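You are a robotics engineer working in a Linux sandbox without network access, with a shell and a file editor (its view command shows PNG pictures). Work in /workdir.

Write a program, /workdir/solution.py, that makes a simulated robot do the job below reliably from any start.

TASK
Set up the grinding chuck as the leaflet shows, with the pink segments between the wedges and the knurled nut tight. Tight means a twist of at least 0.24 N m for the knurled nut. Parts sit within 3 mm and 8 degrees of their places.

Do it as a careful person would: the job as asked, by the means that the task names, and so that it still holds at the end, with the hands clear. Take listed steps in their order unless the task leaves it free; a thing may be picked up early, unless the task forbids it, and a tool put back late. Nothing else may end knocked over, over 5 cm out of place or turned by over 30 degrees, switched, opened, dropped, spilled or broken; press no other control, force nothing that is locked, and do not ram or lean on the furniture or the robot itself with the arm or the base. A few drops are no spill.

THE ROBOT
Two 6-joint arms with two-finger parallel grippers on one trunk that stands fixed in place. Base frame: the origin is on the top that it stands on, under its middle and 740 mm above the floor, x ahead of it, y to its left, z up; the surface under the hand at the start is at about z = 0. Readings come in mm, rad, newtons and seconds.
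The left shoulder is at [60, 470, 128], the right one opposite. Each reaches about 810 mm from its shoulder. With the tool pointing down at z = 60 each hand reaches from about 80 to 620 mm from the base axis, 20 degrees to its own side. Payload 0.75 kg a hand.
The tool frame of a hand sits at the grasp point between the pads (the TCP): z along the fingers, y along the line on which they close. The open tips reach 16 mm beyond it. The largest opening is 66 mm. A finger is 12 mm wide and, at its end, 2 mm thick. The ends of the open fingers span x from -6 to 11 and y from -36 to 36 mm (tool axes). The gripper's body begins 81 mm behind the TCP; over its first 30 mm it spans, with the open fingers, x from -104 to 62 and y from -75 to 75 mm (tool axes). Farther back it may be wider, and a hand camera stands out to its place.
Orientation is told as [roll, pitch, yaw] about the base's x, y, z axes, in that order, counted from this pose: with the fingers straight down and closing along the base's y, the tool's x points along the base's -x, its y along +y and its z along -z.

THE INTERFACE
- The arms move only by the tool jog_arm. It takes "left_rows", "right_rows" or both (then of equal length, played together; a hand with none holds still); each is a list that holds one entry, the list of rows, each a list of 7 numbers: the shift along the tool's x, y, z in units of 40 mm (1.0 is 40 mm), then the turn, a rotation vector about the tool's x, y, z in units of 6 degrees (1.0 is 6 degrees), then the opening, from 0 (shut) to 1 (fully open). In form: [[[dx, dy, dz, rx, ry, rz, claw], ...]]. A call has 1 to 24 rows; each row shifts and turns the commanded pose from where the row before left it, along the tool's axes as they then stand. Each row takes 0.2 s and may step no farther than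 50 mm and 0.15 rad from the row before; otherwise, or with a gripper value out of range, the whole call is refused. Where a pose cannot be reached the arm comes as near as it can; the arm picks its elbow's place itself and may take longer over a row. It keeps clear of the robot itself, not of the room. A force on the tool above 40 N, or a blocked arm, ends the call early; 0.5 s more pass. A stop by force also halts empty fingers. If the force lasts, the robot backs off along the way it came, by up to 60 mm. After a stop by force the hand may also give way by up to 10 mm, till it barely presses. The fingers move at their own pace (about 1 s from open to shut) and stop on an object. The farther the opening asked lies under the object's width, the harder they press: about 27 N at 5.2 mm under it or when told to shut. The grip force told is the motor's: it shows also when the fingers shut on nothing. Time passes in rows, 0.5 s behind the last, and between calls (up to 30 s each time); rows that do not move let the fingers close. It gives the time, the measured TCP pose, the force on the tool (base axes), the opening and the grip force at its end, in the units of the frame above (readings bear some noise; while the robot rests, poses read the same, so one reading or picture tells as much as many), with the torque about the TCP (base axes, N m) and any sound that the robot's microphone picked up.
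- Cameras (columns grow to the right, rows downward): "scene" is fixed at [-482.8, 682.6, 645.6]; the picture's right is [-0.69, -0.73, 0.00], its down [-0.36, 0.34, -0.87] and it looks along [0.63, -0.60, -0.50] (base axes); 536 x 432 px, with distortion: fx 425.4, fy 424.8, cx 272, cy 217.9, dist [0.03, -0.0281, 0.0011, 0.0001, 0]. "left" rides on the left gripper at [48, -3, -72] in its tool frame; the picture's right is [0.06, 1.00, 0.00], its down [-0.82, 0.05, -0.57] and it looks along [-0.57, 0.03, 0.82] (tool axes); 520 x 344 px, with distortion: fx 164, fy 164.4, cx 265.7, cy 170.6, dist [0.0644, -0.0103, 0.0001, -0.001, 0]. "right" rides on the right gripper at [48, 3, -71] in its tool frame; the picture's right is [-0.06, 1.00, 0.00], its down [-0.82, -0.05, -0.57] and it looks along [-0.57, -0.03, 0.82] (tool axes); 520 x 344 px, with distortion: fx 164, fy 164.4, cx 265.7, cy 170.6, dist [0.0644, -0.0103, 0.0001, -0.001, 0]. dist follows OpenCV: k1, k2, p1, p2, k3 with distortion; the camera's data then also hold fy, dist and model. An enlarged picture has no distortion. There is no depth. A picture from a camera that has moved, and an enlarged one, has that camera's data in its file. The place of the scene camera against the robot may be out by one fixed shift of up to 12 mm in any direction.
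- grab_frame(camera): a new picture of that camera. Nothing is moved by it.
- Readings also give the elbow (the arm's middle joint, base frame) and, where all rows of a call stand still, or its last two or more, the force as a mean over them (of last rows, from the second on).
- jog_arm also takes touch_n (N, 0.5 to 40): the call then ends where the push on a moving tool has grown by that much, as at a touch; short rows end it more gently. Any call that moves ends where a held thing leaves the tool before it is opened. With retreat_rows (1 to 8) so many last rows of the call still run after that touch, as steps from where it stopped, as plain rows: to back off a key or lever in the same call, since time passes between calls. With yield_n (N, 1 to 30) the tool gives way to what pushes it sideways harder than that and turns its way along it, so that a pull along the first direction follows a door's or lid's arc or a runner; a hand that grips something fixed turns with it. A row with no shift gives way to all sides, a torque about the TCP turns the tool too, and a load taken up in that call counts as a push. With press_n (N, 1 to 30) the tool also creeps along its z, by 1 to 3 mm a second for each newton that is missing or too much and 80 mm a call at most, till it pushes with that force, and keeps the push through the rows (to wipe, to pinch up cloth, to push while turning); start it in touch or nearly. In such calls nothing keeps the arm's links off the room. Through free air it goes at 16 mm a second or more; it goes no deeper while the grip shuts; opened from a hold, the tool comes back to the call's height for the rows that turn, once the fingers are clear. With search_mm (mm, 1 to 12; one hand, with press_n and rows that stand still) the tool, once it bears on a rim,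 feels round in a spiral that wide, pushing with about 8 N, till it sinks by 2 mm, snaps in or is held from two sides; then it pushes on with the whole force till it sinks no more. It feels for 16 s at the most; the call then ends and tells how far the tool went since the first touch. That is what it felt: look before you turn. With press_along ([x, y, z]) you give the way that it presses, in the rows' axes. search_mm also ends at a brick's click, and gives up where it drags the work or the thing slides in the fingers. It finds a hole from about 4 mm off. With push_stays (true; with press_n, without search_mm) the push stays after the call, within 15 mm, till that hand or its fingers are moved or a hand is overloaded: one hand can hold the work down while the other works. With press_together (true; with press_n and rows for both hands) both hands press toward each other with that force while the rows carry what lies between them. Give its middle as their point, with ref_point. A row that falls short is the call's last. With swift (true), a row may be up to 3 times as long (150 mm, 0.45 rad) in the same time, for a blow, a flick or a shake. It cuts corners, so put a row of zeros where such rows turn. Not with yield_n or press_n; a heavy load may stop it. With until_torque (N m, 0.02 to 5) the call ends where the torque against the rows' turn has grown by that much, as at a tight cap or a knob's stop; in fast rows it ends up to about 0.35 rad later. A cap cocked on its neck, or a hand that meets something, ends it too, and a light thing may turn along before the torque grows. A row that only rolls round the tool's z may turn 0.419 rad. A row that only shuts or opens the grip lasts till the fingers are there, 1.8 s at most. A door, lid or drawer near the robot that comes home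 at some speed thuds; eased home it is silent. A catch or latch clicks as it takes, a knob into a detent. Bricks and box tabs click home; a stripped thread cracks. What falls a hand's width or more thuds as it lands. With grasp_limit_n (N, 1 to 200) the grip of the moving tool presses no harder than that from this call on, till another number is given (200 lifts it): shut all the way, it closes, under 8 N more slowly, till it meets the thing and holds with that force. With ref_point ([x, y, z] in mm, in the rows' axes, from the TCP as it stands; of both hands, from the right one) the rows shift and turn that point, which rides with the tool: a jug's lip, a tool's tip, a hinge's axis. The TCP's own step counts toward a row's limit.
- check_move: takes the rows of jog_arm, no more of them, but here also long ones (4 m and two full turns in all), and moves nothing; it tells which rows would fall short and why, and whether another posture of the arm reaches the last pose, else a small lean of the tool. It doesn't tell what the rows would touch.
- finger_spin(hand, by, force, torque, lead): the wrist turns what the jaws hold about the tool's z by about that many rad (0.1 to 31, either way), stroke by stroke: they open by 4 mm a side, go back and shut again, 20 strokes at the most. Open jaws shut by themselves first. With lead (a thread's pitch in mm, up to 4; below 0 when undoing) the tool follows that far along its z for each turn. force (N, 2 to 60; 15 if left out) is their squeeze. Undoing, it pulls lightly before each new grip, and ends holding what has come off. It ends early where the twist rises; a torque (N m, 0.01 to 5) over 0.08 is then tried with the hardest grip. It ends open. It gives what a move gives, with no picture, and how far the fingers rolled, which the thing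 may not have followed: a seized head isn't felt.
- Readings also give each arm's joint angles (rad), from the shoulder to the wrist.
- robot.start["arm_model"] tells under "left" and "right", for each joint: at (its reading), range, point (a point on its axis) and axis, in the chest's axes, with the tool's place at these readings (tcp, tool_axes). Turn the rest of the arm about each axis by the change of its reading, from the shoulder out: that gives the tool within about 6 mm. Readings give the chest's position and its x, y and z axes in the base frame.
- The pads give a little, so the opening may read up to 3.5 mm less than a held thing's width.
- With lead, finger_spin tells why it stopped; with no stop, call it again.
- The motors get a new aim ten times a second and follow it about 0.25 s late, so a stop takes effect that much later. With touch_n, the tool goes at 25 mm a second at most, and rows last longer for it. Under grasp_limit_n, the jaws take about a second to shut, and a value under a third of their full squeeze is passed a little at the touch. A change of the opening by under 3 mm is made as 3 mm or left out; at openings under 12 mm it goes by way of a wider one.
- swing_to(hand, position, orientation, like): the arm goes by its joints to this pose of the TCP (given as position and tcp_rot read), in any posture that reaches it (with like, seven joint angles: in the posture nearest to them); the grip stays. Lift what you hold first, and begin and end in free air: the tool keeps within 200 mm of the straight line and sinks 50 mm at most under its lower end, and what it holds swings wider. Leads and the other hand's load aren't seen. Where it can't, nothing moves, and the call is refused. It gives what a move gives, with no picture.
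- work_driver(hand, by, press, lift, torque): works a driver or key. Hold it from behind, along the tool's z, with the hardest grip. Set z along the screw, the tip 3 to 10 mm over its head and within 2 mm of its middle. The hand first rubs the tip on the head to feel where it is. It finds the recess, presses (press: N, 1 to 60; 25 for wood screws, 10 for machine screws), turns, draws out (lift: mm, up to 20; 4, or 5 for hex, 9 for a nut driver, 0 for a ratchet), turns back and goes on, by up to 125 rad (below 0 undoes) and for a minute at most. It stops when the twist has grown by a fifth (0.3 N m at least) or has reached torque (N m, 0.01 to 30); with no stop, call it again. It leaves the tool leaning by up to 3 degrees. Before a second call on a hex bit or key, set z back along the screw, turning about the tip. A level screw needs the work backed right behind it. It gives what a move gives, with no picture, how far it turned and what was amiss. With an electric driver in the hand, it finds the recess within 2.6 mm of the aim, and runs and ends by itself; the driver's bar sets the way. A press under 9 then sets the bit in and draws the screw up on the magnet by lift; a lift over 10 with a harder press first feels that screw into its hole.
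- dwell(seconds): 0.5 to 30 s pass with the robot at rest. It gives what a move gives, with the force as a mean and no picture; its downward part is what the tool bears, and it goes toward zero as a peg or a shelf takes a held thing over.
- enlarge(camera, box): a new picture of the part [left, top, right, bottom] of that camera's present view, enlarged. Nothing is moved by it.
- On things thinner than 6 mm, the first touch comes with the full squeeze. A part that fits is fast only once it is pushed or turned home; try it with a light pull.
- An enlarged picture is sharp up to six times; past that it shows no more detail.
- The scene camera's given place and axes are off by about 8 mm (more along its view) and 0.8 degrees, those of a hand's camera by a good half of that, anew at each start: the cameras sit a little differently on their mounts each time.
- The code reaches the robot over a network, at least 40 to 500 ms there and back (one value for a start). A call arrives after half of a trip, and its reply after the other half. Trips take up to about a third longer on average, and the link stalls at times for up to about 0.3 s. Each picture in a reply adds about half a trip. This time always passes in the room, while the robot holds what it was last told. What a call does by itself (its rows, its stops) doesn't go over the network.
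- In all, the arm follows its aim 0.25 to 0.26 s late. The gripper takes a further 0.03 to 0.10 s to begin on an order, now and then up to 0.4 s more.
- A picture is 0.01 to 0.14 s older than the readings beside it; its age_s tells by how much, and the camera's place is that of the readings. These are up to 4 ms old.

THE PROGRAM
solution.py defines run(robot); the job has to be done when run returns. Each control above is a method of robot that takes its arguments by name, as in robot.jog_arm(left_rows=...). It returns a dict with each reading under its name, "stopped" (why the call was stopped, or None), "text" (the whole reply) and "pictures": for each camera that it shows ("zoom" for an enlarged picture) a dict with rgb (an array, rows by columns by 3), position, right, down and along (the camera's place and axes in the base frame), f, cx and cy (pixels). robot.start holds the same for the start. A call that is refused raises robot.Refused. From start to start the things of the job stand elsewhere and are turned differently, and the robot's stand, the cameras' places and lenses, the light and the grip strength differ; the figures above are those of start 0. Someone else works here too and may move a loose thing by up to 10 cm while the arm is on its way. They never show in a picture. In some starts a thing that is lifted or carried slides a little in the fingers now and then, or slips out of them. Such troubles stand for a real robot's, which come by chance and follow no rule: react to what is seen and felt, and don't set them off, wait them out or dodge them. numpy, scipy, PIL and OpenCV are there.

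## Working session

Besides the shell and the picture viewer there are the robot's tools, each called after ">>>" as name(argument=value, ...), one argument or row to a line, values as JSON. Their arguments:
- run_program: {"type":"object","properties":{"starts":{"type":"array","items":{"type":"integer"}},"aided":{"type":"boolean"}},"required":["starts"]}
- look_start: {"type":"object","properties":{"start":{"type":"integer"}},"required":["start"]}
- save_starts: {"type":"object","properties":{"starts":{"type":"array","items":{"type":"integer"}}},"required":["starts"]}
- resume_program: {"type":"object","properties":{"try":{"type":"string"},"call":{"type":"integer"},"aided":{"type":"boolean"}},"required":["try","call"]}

Start 0 reads:
time_s: 0.0
left_position: [322.8, 479.1, 261.7]
left_tcp_rot: [0.002, 0.009, 0.002]
left_contact_force: [-0.1, -0.5, 0.7]
left_moment: [0.02, 0.07, 0.0]
left_finger_gap: 65.9
left_grasp_force: 0.0
left_joint angles: [-0.035, -0.307, 0.0, 1.778, -0.002, 1.679, -0.033]
left_elbow: [26.1, 468.9, 432.1]
right_position: [300.5, -470.0, 326.4]
right_tcp_rot: [-0.002, 0.007, -0.002]
right_contact_force: [0.8, 0.1, 0.3]
right_moment: [-0.01, -0.03, -0.04]
right_finger_gap: 65.9
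right_grasp_force: 0.1
right_joint angles: [0.002, -0.335, 0.0, 1.585, -0.002, 1.901, 0.002]
right_elbow: [17.9, -469.8, 431.2]
chest position: [-0.1, 0.1, 128.0]
chest axes: [[1.0, 0.0, 0.0], [0.0, 1.0, 0.0], [0.0, 0.0, 1.0]]
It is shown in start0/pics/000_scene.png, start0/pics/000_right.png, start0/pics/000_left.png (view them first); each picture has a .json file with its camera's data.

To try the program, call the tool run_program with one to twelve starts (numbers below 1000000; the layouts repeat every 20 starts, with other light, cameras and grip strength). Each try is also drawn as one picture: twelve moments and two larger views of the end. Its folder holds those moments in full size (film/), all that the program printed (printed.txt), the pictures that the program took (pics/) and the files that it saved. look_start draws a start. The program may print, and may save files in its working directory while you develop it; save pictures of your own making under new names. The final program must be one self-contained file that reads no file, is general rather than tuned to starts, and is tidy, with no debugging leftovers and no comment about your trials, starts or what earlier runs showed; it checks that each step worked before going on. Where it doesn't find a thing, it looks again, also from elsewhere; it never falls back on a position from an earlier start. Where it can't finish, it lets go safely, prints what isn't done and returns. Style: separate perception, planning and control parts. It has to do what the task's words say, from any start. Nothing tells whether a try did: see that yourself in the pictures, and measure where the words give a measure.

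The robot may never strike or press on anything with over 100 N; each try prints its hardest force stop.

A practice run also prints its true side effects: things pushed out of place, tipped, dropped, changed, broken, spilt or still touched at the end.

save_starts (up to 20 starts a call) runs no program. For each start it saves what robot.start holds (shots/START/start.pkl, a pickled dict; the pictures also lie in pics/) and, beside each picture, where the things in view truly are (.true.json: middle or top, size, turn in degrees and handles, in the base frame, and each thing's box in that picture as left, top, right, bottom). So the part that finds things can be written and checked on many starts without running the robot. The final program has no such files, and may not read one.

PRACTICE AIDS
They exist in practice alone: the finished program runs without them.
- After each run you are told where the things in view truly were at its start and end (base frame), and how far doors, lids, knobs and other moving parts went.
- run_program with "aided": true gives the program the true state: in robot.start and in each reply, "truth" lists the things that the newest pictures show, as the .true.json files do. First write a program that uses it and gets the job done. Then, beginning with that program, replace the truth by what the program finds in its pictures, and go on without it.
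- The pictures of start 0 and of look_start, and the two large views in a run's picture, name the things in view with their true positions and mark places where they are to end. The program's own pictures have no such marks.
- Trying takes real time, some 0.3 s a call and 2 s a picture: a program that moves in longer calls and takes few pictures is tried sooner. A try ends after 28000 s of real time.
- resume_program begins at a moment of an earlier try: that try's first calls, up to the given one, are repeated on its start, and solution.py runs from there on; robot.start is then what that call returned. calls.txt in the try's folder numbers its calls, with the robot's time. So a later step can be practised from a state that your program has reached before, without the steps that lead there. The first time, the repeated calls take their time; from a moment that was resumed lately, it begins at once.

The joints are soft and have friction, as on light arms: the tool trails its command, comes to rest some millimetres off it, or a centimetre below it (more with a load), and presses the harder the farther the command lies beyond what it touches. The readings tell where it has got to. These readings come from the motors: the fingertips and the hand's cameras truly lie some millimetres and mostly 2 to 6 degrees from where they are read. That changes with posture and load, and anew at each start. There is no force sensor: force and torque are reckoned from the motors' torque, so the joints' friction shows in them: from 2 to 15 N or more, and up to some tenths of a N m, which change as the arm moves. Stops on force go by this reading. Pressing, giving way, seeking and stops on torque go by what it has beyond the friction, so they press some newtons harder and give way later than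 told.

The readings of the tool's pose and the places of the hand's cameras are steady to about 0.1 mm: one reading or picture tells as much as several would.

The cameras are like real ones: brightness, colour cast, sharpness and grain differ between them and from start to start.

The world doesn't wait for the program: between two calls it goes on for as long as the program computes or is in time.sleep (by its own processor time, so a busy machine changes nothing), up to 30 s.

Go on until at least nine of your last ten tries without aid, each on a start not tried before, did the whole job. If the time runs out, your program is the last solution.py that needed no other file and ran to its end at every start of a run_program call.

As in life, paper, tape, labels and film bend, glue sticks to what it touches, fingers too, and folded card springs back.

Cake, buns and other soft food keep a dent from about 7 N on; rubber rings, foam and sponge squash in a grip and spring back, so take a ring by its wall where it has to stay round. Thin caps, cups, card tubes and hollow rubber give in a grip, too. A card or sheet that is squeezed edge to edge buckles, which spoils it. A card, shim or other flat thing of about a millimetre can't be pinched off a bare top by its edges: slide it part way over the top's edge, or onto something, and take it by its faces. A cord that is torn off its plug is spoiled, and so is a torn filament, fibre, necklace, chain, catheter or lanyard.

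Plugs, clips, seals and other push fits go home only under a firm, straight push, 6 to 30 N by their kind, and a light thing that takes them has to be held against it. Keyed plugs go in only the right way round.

```bash
cd /workdir; ls -laR . | head -50; cat start0/pics/*.json; nproc; free -g; python3 -c "import cv2, numpy, scipy; print(cv2.__version__, numpy.__version__, scipy.__version__)"; pip list 2>/dev/null
```

```text
.:
total 16
drwxr-xr-x  4 agent agent 4096 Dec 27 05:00 .
drwxr-xr-x 22 root  root  4096 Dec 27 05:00 ..
drwxr-xr-x  2 agent agent 4096 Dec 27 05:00 pics
drwxr-xr-x  3 agent agent 4096 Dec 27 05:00 start0

./pics:
total 8
drwxr-xr-x 2 agent agent 4096 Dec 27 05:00 .
drwxr-xr-x 4 agent agent 4096 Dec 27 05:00 ..

./start0:
total 12
drwxr-xr-x 3 agent agent 4096 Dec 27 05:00 .
drwxr-xr-x 4 agent agent 4096 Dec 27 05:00 ..
drwxr-xr-x 2 agent agent 4096 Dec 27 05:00 pics

./start0/pics:
total 876
drwxr-xr-x 2 agent agent   4096 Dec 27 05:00 .
drwxr-xr-x 3 agent agent   4096 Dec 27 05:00 ..
-rw-r--r-- 1 agent agent    273 Jan  1  1970 000_left.json
-rw-r--r-- 1 agent agent 257574 Jan  1  1970 000_left.png
-rw-r--r-- 1 agent agent    274 Jan  1  1970 000_right.json
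-rw-r--r-- 1 agent agent 266001 Jan  1  1970 000_right.png
-rw-r--r-- 1 agent agent    273 Jan  1  1970 000_scene.json
-rw-r--r-- 1 agent agent 352151 Jan  1  1970 000_scene.png
{"position": [275.3, 476.2, 334.4], "right": [-0.0612, 0.9981, 0.0008], "down": [0.8218, 0.0499, 0.5676], "along": [0.5664, 0.0355, -0.8233], "f": 164.0, "cx": 265.7, "cy": 170.6, "fy": 164.4, "dist": [0.0644, -0.0103, 0.0001, -0.001, 0], "model": "radial", "age_s": 0.048}{"position": [254.2, -467.7, 399.0], "right": [0.061, 0.9981, -0.0028], "down": [0.8209, -0.0486, 0.5691], "along": [0.5678, -0.037, -0.8223], "f": 164.0, "cx": 265.7, "cy": 170.6, "fy": 164.4, "dist": [0.0644, -0.0103, 0.0001, -0.001, 0], "model": "radial", "age_s": 0.033}{"position": [-482.8, 682.6, 645.6], "right": [-0.6875, -0.7262, 0.0], "down": [-0.3605, 0.3413, -0.8681], "along": [0.6304, -0.5968, -0.4964], "f": 425.4, "cx": 272.0, "cy": 217.9, "fy": 424.8, "dist": [0.03, -0.0281, 0.0011, 0.0001, 0], "model": "radial", "age_s": 0.038}2
               total        used        free      shared  buff/cache   available
Mem:               3           0           3           0           0           3
Swap:              0           0           0
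4.12.0 2.3.5 1.16.1
```

View /workdir/start0/pics/000_scene.png

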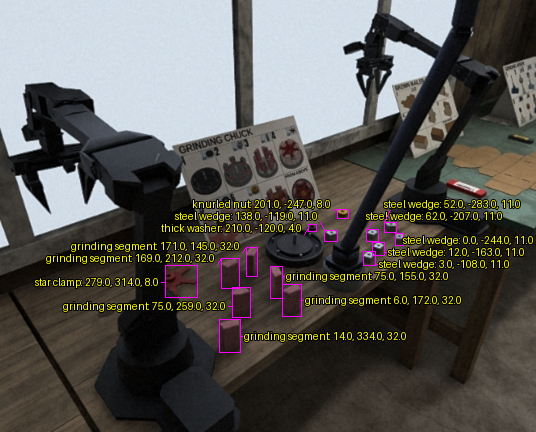

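View /workdir/start0/pics/000_right.png

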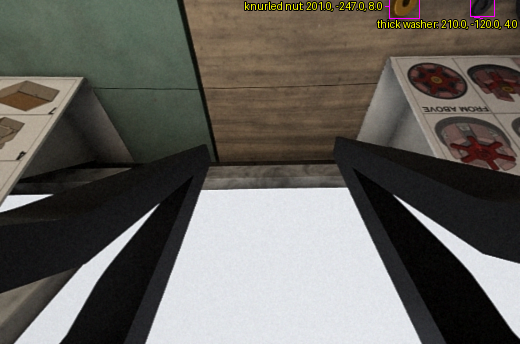

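View /workdir/start0/pics/000_left.png

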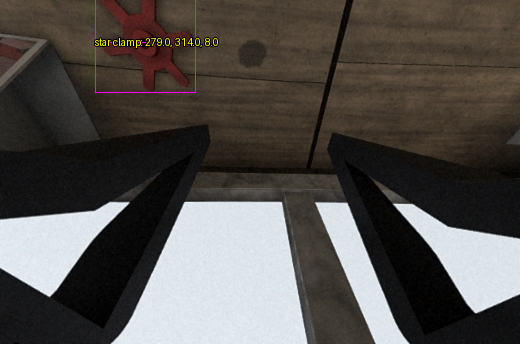

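>>> save_starts(
  starts=[0,1,2,3,4,5,6,7,8,9,10,11,12,13,14,15,16,17,18,19],
)

```text
shots/0: start.pkl, pics/000_scene.true.json, pics/000_right.true.json, pics/000_left.true.json
shots/1: start.pkl, pics/000_scene.true.json, pics/000_right.true.json, pics/000_left.true.json
shots/2: start.pkl, pics/000_scene.true.json, pics/000_right.true.json, pics/000_left.true.json
shots/3: start.pkl, pics/000_scene.true.json, pics/000_right.true.json, pics/000_left.true.json
shots/4: start.pkl, pics/000_scene.true.json, pics/000_right.true.json, pics/000_left.true.json
shots/5: start.pkl, pics/000_scene.true.json, pics/000_right.true.json, pics/000_left.true.json
shots/6: start.pkl, pics/000_scene.true.json, pics/000_right.true.json, pics/000_left.true.json
shots/7: start.pkl, pics/000_scene.true.json, pics/000_right.true.json, pics/000_left.true.json
shots/8: start.pkl, pics/000_scene.true.json, pics/000_right.true.json, pics/000_left.true.json
shots/9: start.pkl, pics/000_scene.true.json, pics/000_right.true.json, pics/000_left.true.json
shots/10: start.pkl, pics/000_scene.true.json, pics/000_right.true.json, pics/000_left.true.json
shots/11: start.pkl, pics/000_scene.true.json, pics/000_right.true.json, pics/000_left.true.json
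shots/12: start.pkl, pics/000_scene.true.json, pics/000_right.true.json, pics/000_left.true.json
shots/13: start.pkl, pics/000_scene.true.json, pics/000_right.true.json, pics/000_left.true.json
shots/14: start.pkl, pics/000_scene.true.json, pics/000_right.true.json, pics/000_left.true.json
shots/15: start.pkl, pics/000_scene.true.json, pics/000_right.true.json, pics/000_left.true.json
shots/16: start.pkl, pics/000_scene.true.json, pics/000_right.true.json, pics/000_left.true.json
shots/17: start.pkl, pics/000_scene.true.json, pics/000_right.true.json, pics/000_left.true.json
shots/18: start.pkl, pics/000_scene.true.json, pics/000_right.true.json, pics/000_left.true.json
shots/19: start.pkl, pics/000_scene.true.json, pics/000_right.true.json, pics/000_left.true.json
```

```bash
cd /workdir; cat > solution.py <<'EOF'
import pickle, numpy as np
from PIL import Image
def run(robot):
    s = robot.start
    print({k:v for k,v in s.items() if k not in ('pictures',)})
    print({k:{a:b for a,b in v.items() if a!='rgb'} for k,v in s['pictures'].items()})
    for i,box in enumerate([[170,110,320,230],[170,135,250,205],[240,115,320,185],[245,165,325,235],[255,215,335,280],[300,195,410,275],[155,235,265,325]]):
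        r = robot.enlarge(camera='scene', box=box)
        print(r['text'])
        print({k:{a:(b if a!='rgb' else b.shape) for a,b in v.items()} for k,v in r['pictures'].items()})
EOF
```

```text
(no output)
```

>>> run_program(
  starts=[0],
  aided=true,
)

```text
start 0: the program ran to its end; ended at 1 s after 7 calls; force stops 0; side effects: none; picture: runs/002_start0/film.png
truly, at the start (base frame, mm): steel wedge middle [3.0, -108.0, 11.0], turned 8.0 degrees; grinding segment middle [169.0, 212.0, 32.0], turned -5.0 degrees; steel wedge middle [0.0, -244.0, 11.0], turned 33.0 degrees; grinding segment middle [171.0, 145.0, 32.0], turned 30.0 degrees; steel wedge middle [62.0, -207.0, 11.0], turned 2.0 degrees; grinding segment middle [14.0, 334.0, 32.0], turned -24.0 degrees; steel wedge middle [138.0, -119.0, 11.0], turned -20.0 degrees; grinding segment middle [75.0, 155.0, 32.0], turned 63.0 degrees; steel wedge middle [12.0, -163.0, 11.0], turned 6.0 degrees; grinding segment middle [6.0, 172.0, 32.0], turned -8.0 degrees; steel wedge middle [52.0, -283.0, 11.0], turned -43.0 degrees; grinding segment middle [75.0, 259.0, 32.0], turned 155.0 degrees; star clamp middle [279.0, 314.0, 8.0], turned -19.0 degrees; thick washer middle [210.0, -120.0, 4.0], turned 77.0 degrees; knurled nut middle [201.0, -247.0, 8.0], turned -118.0 degrees
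truly, at the end (base frame, mm): steel wedge middle [3.0, -108.0, 11.0], turned 8.0 degrees; grinding segment middle [169.0, 212.0, 32.0], turned -5.0 degrees; steel wedge middle [0.0, -244.0, 11.0], turned 33.0 degrees; grinding segment middle [171.0, 145.0, 32.0], turned 30.0 degrees; steel wedge middle [62.0, -207.0, 11.0], turned 2.0 degrees; grinding segment middle [14.0, 334.0, 32.0], turned -24.0 degrees; steel wedge middle [138.0, -119.0, 11.0], turned -20.0 degrees; grinding segment middle [75.0, 155.0, 32.0], turned 63.0 degrees; steel wedge middle [12.0, -163.0, 11.0], turned 6.0 degrees; grinding segment middle [6.0, 172.0, 32.0], turned -8.0 degrees; steel wedge middle [52.0, -283.0, 11.0], turned -43.0 degrees; grinding segment middle [75.0, 259.0, 32.0], turned 155.0 degrees; star clamp middle [279.0, 314.0, 8.0], turned -19.0 degrees; thick washer middle [210.0, -120.0, 4.0], turned 77.0 degrees; knurled nut middle [201.0, -247.0, 8.0], turned -118.0 degrees
.3, 476.2, 334.4]), 'right': array([-6.120e-02,  9.981e-01,  8.000e-04]), 'down': array([0.8218, 0.0499, 0.5676]), 'along': array([ 0.5664,  0.0355, -0.8233]), 'f': 164.0, 'cx': 265.7, 'cy': 170.6, 'fy': 164.4, 'dist': array([ 0.0644, -0.0103,  0.0001, -0.001 ,  0.    ]), 'model': 'radial', 'age_s': 0.048}}
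3.58 times; it has an f, cx and cy of its own
{'zoom': {'position': array([-482.8,  682.6,  645.6]), 'right': array([-0.6875, -0.7262,  0.    ]), 'down': array([-0.3605,  0.3413, -0.8681]), 'along': array([ 0.6304, -0.5968, -0.4964]), 'f': 1522.1, 'cx': 364.2, 'cy': 388.3, 'age_s': 0.032, 'rgb': (434, 536, 3)}}
6.19 times; it has an f, cx and cy of its own
{'zoom': {'position': array([-482.8,  682.6,  645.6]), 'right': array([-0.6875, -0.7262,  0.    ]), 'down': array([-0.3605,  0.3413, -0.8681]), 'along': array([ 0.6304, -0.5968, -0.4964]), 'f': 2633.1, 'cx': 651.2, 'cy': 513.7, 'age_s': 0.022, 'rgb': (434, 536, 3)}}
6.20 times; it has an f, cx and cy of its own
{'zoom': {'position': array([-482.8,  682.6,  645.6]), 'right': array([-0.6875, -0.7262,  0.    ]), 'down': array([-0.3605,  0.3413, -0.8681]), 'along': array([ 0.6304, -0.5968, -0.4964]), 'f': 2636.1, 'cx': 218.4, 'cy': 637.8, 'age_s': 0.036, 'rgb': (434, 536, 3)}}
6.19 times; it has an f, cx and cy of its own
{'zoom': {'position': array([-482.8,  682.6,  645.6]), 'right': array([-0.6875, -0.7262,  0.    ]), 'down': array([-0.3605,  0.3413, -0.8681]), 'along': array([ 0.6304, -0.5968, -0.4964]), 'f': 2633.1, 'cx': 187.5, 'cy': 328.0, 'age_s': 0.046, 'rgb': (434, 536, 3)}}
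6.67 times; it has an f, cx and cy of its own
{'zoom': {'position': array([-482.8,  682.6,  645.6]), 'right': array([-0.6875, -0.7262,  0.    ]), 'down': array([-0.3605,  0.3413, -0.8681]), 'along': array([ 0.6304, -0.5968, -0.4964]), 'f': 2838.9, 'cx': 114.8, 'cy': 19.3, 'age_s': 0.024, 'rgb': (434, 536, 3)}}
4.89 times; it has an f, cx and cy of its own
{'zoom': {'position': array([-482.8,  682.6,  645.6]), 'right': array([-0.6875, -0.7262,  0.    ]), 'down': array([-0.3605,  0.3413, -0.8681]), 'along': array([ 0.6304, -0.5968, -0.4964]), 'f': 2079.9, 'cx': -137.0, 'cy': 133.3, 'age_s': 0.034, 'rgb': (434, 536, 3)}}
4.82 times; it has an f, cx and cy of its own
{'zoom': {'position': array([-482.8,  682.6,  645.6]), 'right': array([-0.6875, -0.7262,  0.    ]), 'down': array([-0.3605,  0.3413, -0.8681]), 'along': array([ 0.6304, -0.5968, -0.4964]), 'f': 2052.1, 'cx': 566.4, 'cy': -82.2, 'age_s': 0.034, 'rgb': (434, 536, 3)}}
```

```bash
cd /workdir; ls -R runs | head -60; head -c 6000 runs/002_start0/printed.txt; cat shots/0/pics/000_scene.true.json
```

```text
runs:
002_start0

runs/002_start0:
calls.txt
film
film.png
pics
printed.txt
solution.py

runs/002_start0/film:
00_0s.png
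01_0s.png
02_0s.png
03_0s.png
04_0s.png
05_0s.png
06_1s.png
07_1s.png
08_1s.png
09_1s.png
10_1s.png
11_1s.png

runs/002_start0/pics:
000_left.json
000_left.png
000_right.json
000_right.png
000_scene.json
000_scene.png
001_zoom.json
001_zoom.png
002_zoom.json
002_zoom.png
003_zoom.json
003_zoom.png
004_zoom.json
004_zoom.png
005_zoom.json
005_zoom.png
006_zoom.json
006_zoom.png
007_zoom.json
007_zoom.png
{'stopped': None, 'text': 'time_s: 0.0\nleft_position: [322.8, 479.1, 261.7]\nleft_tcp_rot: [0.002, 0.009, 0.002]\nleft_contact_force: [-0.1, -0.5, 0.7]\nleft_moment: [0.02, 0.07, 0.0]\nleft_finger_gap: 65.9\nleft_grasp_force: 0.0\nleft_joint angles: [-0.035, -0.307, 0.0, 1.778, -0.002, 1.679, -0.033]\nleft_elbow: [26.1, 468.9, 432.1]\nright_position: [300.5, -470.0, 326.4]\nright_tcp_rot: [-0.002, 0.007, -0.002]\nright_contact_force: [0.8, 0.1, 0.3]\nright_moment: [-0.01, -0.03, -0.04]\nright_finger_gap: 65.9\nright_grasp_force: 0.1\nright_joint angles: [0.002, -0.335, 0.0, 1.585, -0.002, 1.901, 0.002]\nright_elbow: [17.9, -469.8, 431.2]\nchest position: [-0.1, 0.1, 128.0]\nchest axes: [[1.0, 0.0, 0.0], [0.0, 1.0, 0.0], [0.0, 0.0, 1.0]]', 'time_s': 0.0, 'left_position': [322.8, 479.1, 261.7], 'left_tcp_rot': [0.002, 0.009, 0.002], 'left_contact_force': [-0.1, -0.5, 0.7], 'left_moment': [0.02, 0.07, 0.0], 'left_finger_gap': 65.9, 'left_grasp_force': 0.0, 'left_joint angles': [-0.035, -0.307, 0.0, 1.778, -0.002, 1.679, -0.033], 'left_elbow': [26.1, 468.9, 432.1], 'right_position': [300.5, -470.0, 326.4], 'right_tcp_rot': [-0.002, 0.007, -0.002], 'right_contact_force': [0.8, 0.1, 0.3], 'right_moment': [-0.01, -0.03, -0.04], 'right_finger_gap': 65.9, 'right_grasp_force': 0.1, 'right_joint angles': [0.002, -0.335, 0.0, 1.585, -0.002, 1.901, 0.002], 'right_elbow': [17.9, -469.8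, 431.2], 'chest position': [-0.1, 0.1, 128.0], 'chest axes': [[1.0, 0.0, 0.0], [0.0, 1.0, 0.0], [0.0, 0.0, 1.0]], 'truth': [{'name': 'steel wedge', 'centre': [3.0, -108.0, 11.0], 'size': [20.0, 30.0, 22.0], 'yaw': 8.0, 'tilt': 0, 'foot_top_z': [0.0, 22.0]}, {'name': 'grinding segment', 'centre': [169.0, 212.0, 32.0], 'size': [20.0, 41.0, 64.0], 'yaw': -5.0, 'tilt': 0, 'foot_top_z': [0.0, 64.0]}, {'name': 'steel wedge', 'centre': [0.0, -244.0, 11.0], 'size': [20.0, 30.0, 22.0], 'yaw': 33.0, 'tilt': 0, 'foot_top_z': [0.0, 22.0]}, {'name': 'grinding segment', 'centre': [171.0, 145.0, 32.0], 'size': [20.0, 41.0, 64.0], 'yaw': 30.0, 'tilt': 0, 'foot_top_z': [0.0, 64.0]}, {'name': 'steel wedge', 'centre': [62.0, -207.0, 11.0], 'size': [20.0, 30.0, 22.0], 'yaw': 2.0, 'tilt': 0, 'foot_top_z': [0.0, 22.0]}, {'name': 'grinding segment', 'centre': [14.0, 334.0, 32.0], 'size': [20.0, 41.0, 64.0], 'yaw': -24.0, 'tilt': 0, 'foot_top_z': [0.0, 64.0]}, {'name': 'steel wedge', 'centre': [138.0, -119.0, 11.0], 'size': [20.0, 30.0, 22.0], 'yaw': -20.0, 'tilt': 0, 'foot_top_z': [0.0, 22.0]}, {'name': 'grinding segment', 'centre': [75.0, 155.0, 32.0], 'size': [20.0, 41.0, 64.0], 'yaw': 63.0, 'tilt': 0, 'foot_top_z': [0.0, 64.0]}, {'name': 'steel wedge', 'centre': [12.0, -163.0, 11.0], 'size': [20.0, 30.0, 22.0], 'yaw': 6.0, 'tilt': 0, 'foot_top_z': [0.0, 22.0]}, {'name': 'grinding segment', 'centre': [6.0, 172.0, 32.0], 'size': [20.0, 41.0, 64.0], 'yaw': -8.0, 'tilt': 0, 'foot_top_z': [0.0, 64.0]}, {'name': 'steel wedge', 'centre': [52.0, -283.0, 11.0], 'size': [20.0, 30.0, 22.0], 'yaw': -43.0, 'tilt': 0, 'foot_top_z': [0.0, 22.0]}, {'name': 'grinding segment', 'centre': [75.0, 259.0, 32.0], 'size': [20.0, 41.0, 64.0], 'yaw': 155.0, 'tilt': 0, 'foot_top_z': [0.0, 64.0]}, {'name': 'star clamp',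 'centre': [279.0, 314.0, 8.0], 'size': [132.0, 118.0, 16.0], 'yaw': -19.0, 'tilt': 0, 'foot_top_z': [0.0, 16.0]}, {'name': 'thick washer', 'centre': [210.0, -120.0, 4.0], 'size': [24.0, 24.0, 8.0], 'yaw': 77.0, 'tilt': 0, 'foot_top_z': [0.0, 8.0]}, {'name': 'knurled nut', 'centre': [201.0, -247.0, 8.0], 'size': [32.0, 32.0, 15.0], 'yaw': -118.0, 'tilt': 0, 'foot_top_z': [0.0, 15.0]}], 'arm_model': {'left': {'at': [-0.03403, -0.30665, 0.0, 1.77867, -0.0014, 1.67901, -0.03351], 'range': [[-3.05433, 3.05433], [-1.81514, 1.22173], [0.0, 0.0], [0.03491, 3.10669], [-3.05433, 3.05433], [-1.8326, 2.19911], [-3.05433, 3.05433]], 'point': [[60.0, 470.0, -48.0], [60.0, 470.0, 0.0], [60.0, 470.0, 0.0], [26.2, 468.8, 304.0], [225.2, 475.6, 323.7], [324.6, 479.0, 333.6], [323.6, 479.1, 228.8]], 'axis': [[0.0, 0.0, -1.0], [-0.0341, 0.9994, 0.0], [0.0, 0.0, 0.0], [-0.0341, 0.9994, 0.0], [-0.9946, -0.0339, -0.0985], [-0.0342, 0.9994, 0.0013], [0.0095, -0.001, 1.0]], 'slides': [False, False, False, False, False, False, False], 'tcp': [322.8, 479.2, 133.8], 'tool_axes': [[-1.0, -0.0015, 0.0088], [-0.0015, 1.0, 0.001], [-0.0088, 0.001, -1.0]]}, 'right': {'at': [0.0014, -0.33528, 0.0, 1.58406, -0.00157, 1.90066, 0.0014], 'range': [[-3.05433, 3.05433], [-1.81514, 1.22173], [0.0, 0.0], [0.03491, 3.10669], [-3.05433, 3.05433], [-1.8326, 2.19911], [-3.05433, 3.05433]], 'point': [[60.0, -470.0, -48.0], [60.0, -470.0, 0.0], [60.0, -470.0, 0.0], [17.5, -470.1, 302.9], [207.2, -469.8, 366.2], [302.1, -469.7, 397.9], [301.3, -469.8, 293.2]], 'axis': [[0.0, 0.0, 1.0], [-0.0014, 1.0, 0.0], [0.0, 0.0, 0.0], [-0.0014, 1.0, 0.0], [0.9486, 0.0013, 0.3166], [-0.0009, 1.0, -0.0015], [-0.0078, -0.0015, -1.0]], 'slides': [False, False, False, False, False, False, False], 'tcp': [300.6, -470.0, 198.2], 'tool_axes':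 [[-1.0, 0.0012, 0.007], [0.0012, 1.0, -0.0015], [-0.007, -0.0015, -1.0]]}}}
{'scene': {'position': array([-482.8,  682.6,  645.6]), 'right': array([-0.6875, -0.7262,  0.    ]), 'down': array([-0.3605,  0.3413, -0.8681]), 'along': array([ 0.6304, -0.5968, -0.4964]), 'f': 425.4, 'cx': 272.0, 'cy': 217.9, 'fy': 424.8, 'dist': array([ 0.03  , -0.0281,  0.0011,  0.0001,  0.    ]), 'model': 'radial', 'age_s': 0.038}, 'right': {'position': array([ 254.2, -467.7,  399. ]), 'right': array([ 0.061 ,  0.9981, -0.0028]), 'down': array([ 0.8209, -0.0486,  0.5691]), 'along': array([ 0.5678, -0.037 , -0.8223]), 'f': 164.0, 'cx': 265.7, 'cy': 170.6, 'fy': 164.4, 'dist': array([ 0.0644, -0.0103,  0.0001, -0.001 ,  0.    ]), 'model': 'radial', 'age_s': 0.033}, 'left': {'position': array([275.3, 476.2, 334.4]), 'right': array([-6.120e-02,  9.981e-01,  8.000e-04]), 'down': array([0.8218, 0.0499, 0.5676]), 'along': array([ 0.5664,  0.0355, -0.8233]), 'f': 164.0, 'cx': 265.7, 'cy': 170.6, 'fy': 164.4,{"time_s": 0.0, "things": [{"name": "steel wedge", "centre": [3.0, -108.0, 11.0], "size": [20.0, 30.0, 22.0], "yaw": 8.0, "tilt": 0, "foot_top_z": [0.0, 22.0], "box": [363, 251, 375, 265]}, {"name": "grinding segment", "centre": [169.0, 212.0, 32.0], "size": [20.0, 41.0, 64.0], "yaw": -5.0, "tilt": 0, "foot_top_z": [0.0, 64.0], "box": [221, 258, 239, 288]}, {"name": "steel wedge", "centre": [0.0, -244.0, 11.0], "size": [20.0, 30.0, 22.0], "yaw": 33.0, "tilt": 0, "foot_top_z": [0.0, 22.0], "box": [395, 233, 403, 245]}, {"name": "grinding segment", "centre": [171.0, 145.0, 32.0], "size": [20.0, 41.0, 64.0], "yaw": 30.0, "tilt": 0, "foot_top_z": [0.0, 64.0], "box": [246, 247, 257, 276]}, {"name": "steel wedge", "centre": [62.0, -207.0, 11.0], "size": [20.0, 30.0, 22.0], "yaw": 2.0, "tilt": 0, "foot_top_z":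 [0.0, 22.0], "box": [366, 229, 378, 241]}, {"name": "grinding segment", "centre": [14.0, 334.0, 32.0], "size": [20.0, 41.0, 64.0], "yaw": -24.0, "tilt": 0, "foot_top_z": [0.0, 64.0], "box": [219, 319, 240, 352]}, {"name": "steel wedge", "centre": [138.0, -119.0, 11.0], "size": [20.0, 30.0, 22.0], "yaw": -20.0, "tilt": 0, "foot_top_z": [0.0, 22.0], "box": [324, 230, 337, 241]}, {"name": "grinding segment", "centre": [75.0, 155.0, 32.0], "size": [20.0, 41.0, 64.0], "yaw": 63.0, "tilt": 0, "foot_top_z": [0.0, 64.0], "box": [270, 266, 282, 298]}, {"name": "steel wedge", "centre": [12.0, -163.0, 11.0], "size": [20.0, 30.0, 22.0], "yaw": 6.0, "tilt": 0, "foot_top_z": [0.0, 22.0], "box": [372, 242, 384, 255]}, {"name": "grinding segment", "centre": [6.0, 172.0, 32.0], "size": [20.0, 41.0, 64.0], "yaw": -8.0, "tilt": 0, "foot_top_z": [0.0, 64.0], "box": [282, 284, 301, 316]}, {"name": "steel wedge", "centre": [52.0, -283.0, 11.0], "size": [20.0, 30.0, 22.0], "yaw": -43.0, "tilt": 0, "foot_top_z": [0.0, 22.0], "box": [384, 222, 396, 232]}, {"name": "grinding segment", "centre": [75.0, 259.0, 32.0], "size": [20.0, 41.0, 64.0], "yaw": 155.0, "tilt": 0, "foot_top_z": [0.0, 64.0], "box": [232, 287, 250, 317]}, {"name": "star clamp", "centre": [279.0, 314.0, 8.0], "size": [132.0, 118.0, 16.0], "yaw": -19.0, "tilt": 0, "foot_top_z": [0.0, 16.0], "box": [165, 265, 197, 297]}, {"name": "thick washer", "centre": [210.0, -120.0, 4.0], "size": [24.0, 24.0, 8.0], "yaw": 77.0, "tilt": 0, "foot_top_z": [0.0, 8.0], "box": [308, 224, 316, 231]}, {"name": "knurled nut", "centre": [201.0, -247.0, 8.0], "size": [32.0, 32.0, 15.0], "yaw": -118.0, "tilt": 0, "foot_top_z": [0.0, 15.0], "box": [337, 209, 348, 218]}]}
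```

View /workdir/runs/002_start0/film.png

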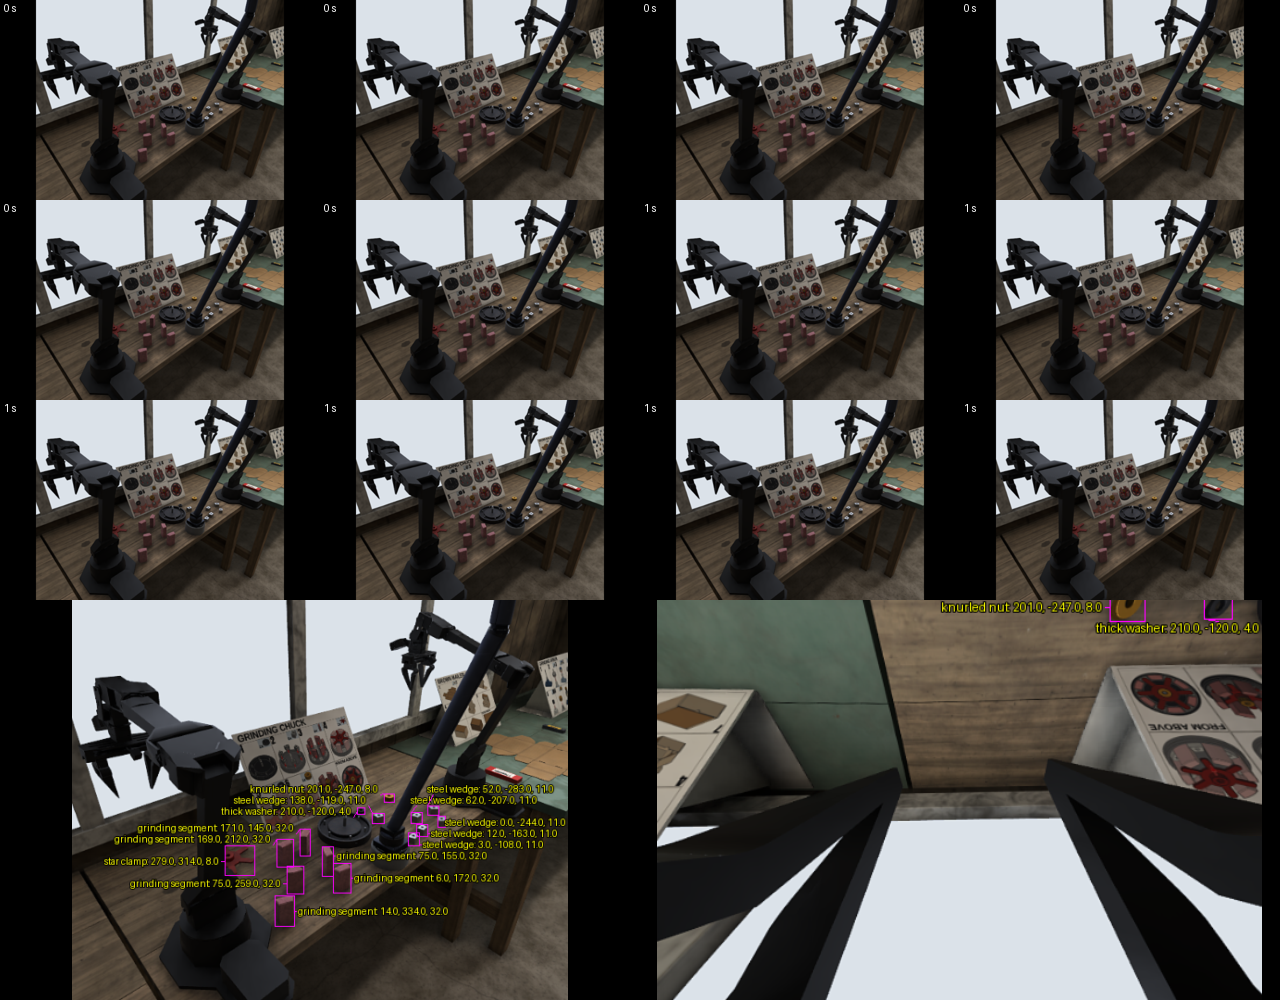

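```bash
cd /workdir; mkdir -p v; cat > mont.py <<'EOF'
import sys, cv2, numpy as np
def mont(files, out, cols=2, scale=1.0, gamma=1.0, label=True):
    ims=[]
    for f in files:
        im=cv2.imread(f) if isinstance(f,str) else f
        if gamma!=1.0: im=(255*(im/255.)**gamma).astype(np.uint8)
        im=cv2.resize(im,None,fx=scale,fy=scale,interpolation=cv2.INTER_CUBIC if scale>1 else cv2.INTER_AREA)
        if label and isinstance(f,str): cv2.putText(im,f.split('/')[-1][:-4],(3,12),0,0.45,(0,255,255),1)
        ims.append(im)
    h=max(i.shape[0] for i in ims); w=max(i.shape[1] for i in ims)
    rows=(len(ims)+cols-1)//cols
    M=np.zeros((rows*h,cols*w,3),np.uint8)
    for k,i in enumerate(ims):
        M[(k//cols)*h:(k//cols)*h+i.shape[0],(k%cols)*w:(k%cols)*w+i.shape[1]]=i
    cv2.imwrite(out,M)
if __name__=='__main__':
    mont(sys.argv[5:],sys.argv[1],int(sys.argv[2]),float(sys.argv[3]),float(sys.argv[4]))
EOF
python3 mont.py v/a.png 2 1.4 0.7 runs/002_start0/pics/00[1234]_zoom.png; python3 mont.py v/b.png 2 1.4 0.6 runs/002_start0/pics/00[567]_zoom.png
```

```text
(no output)
```

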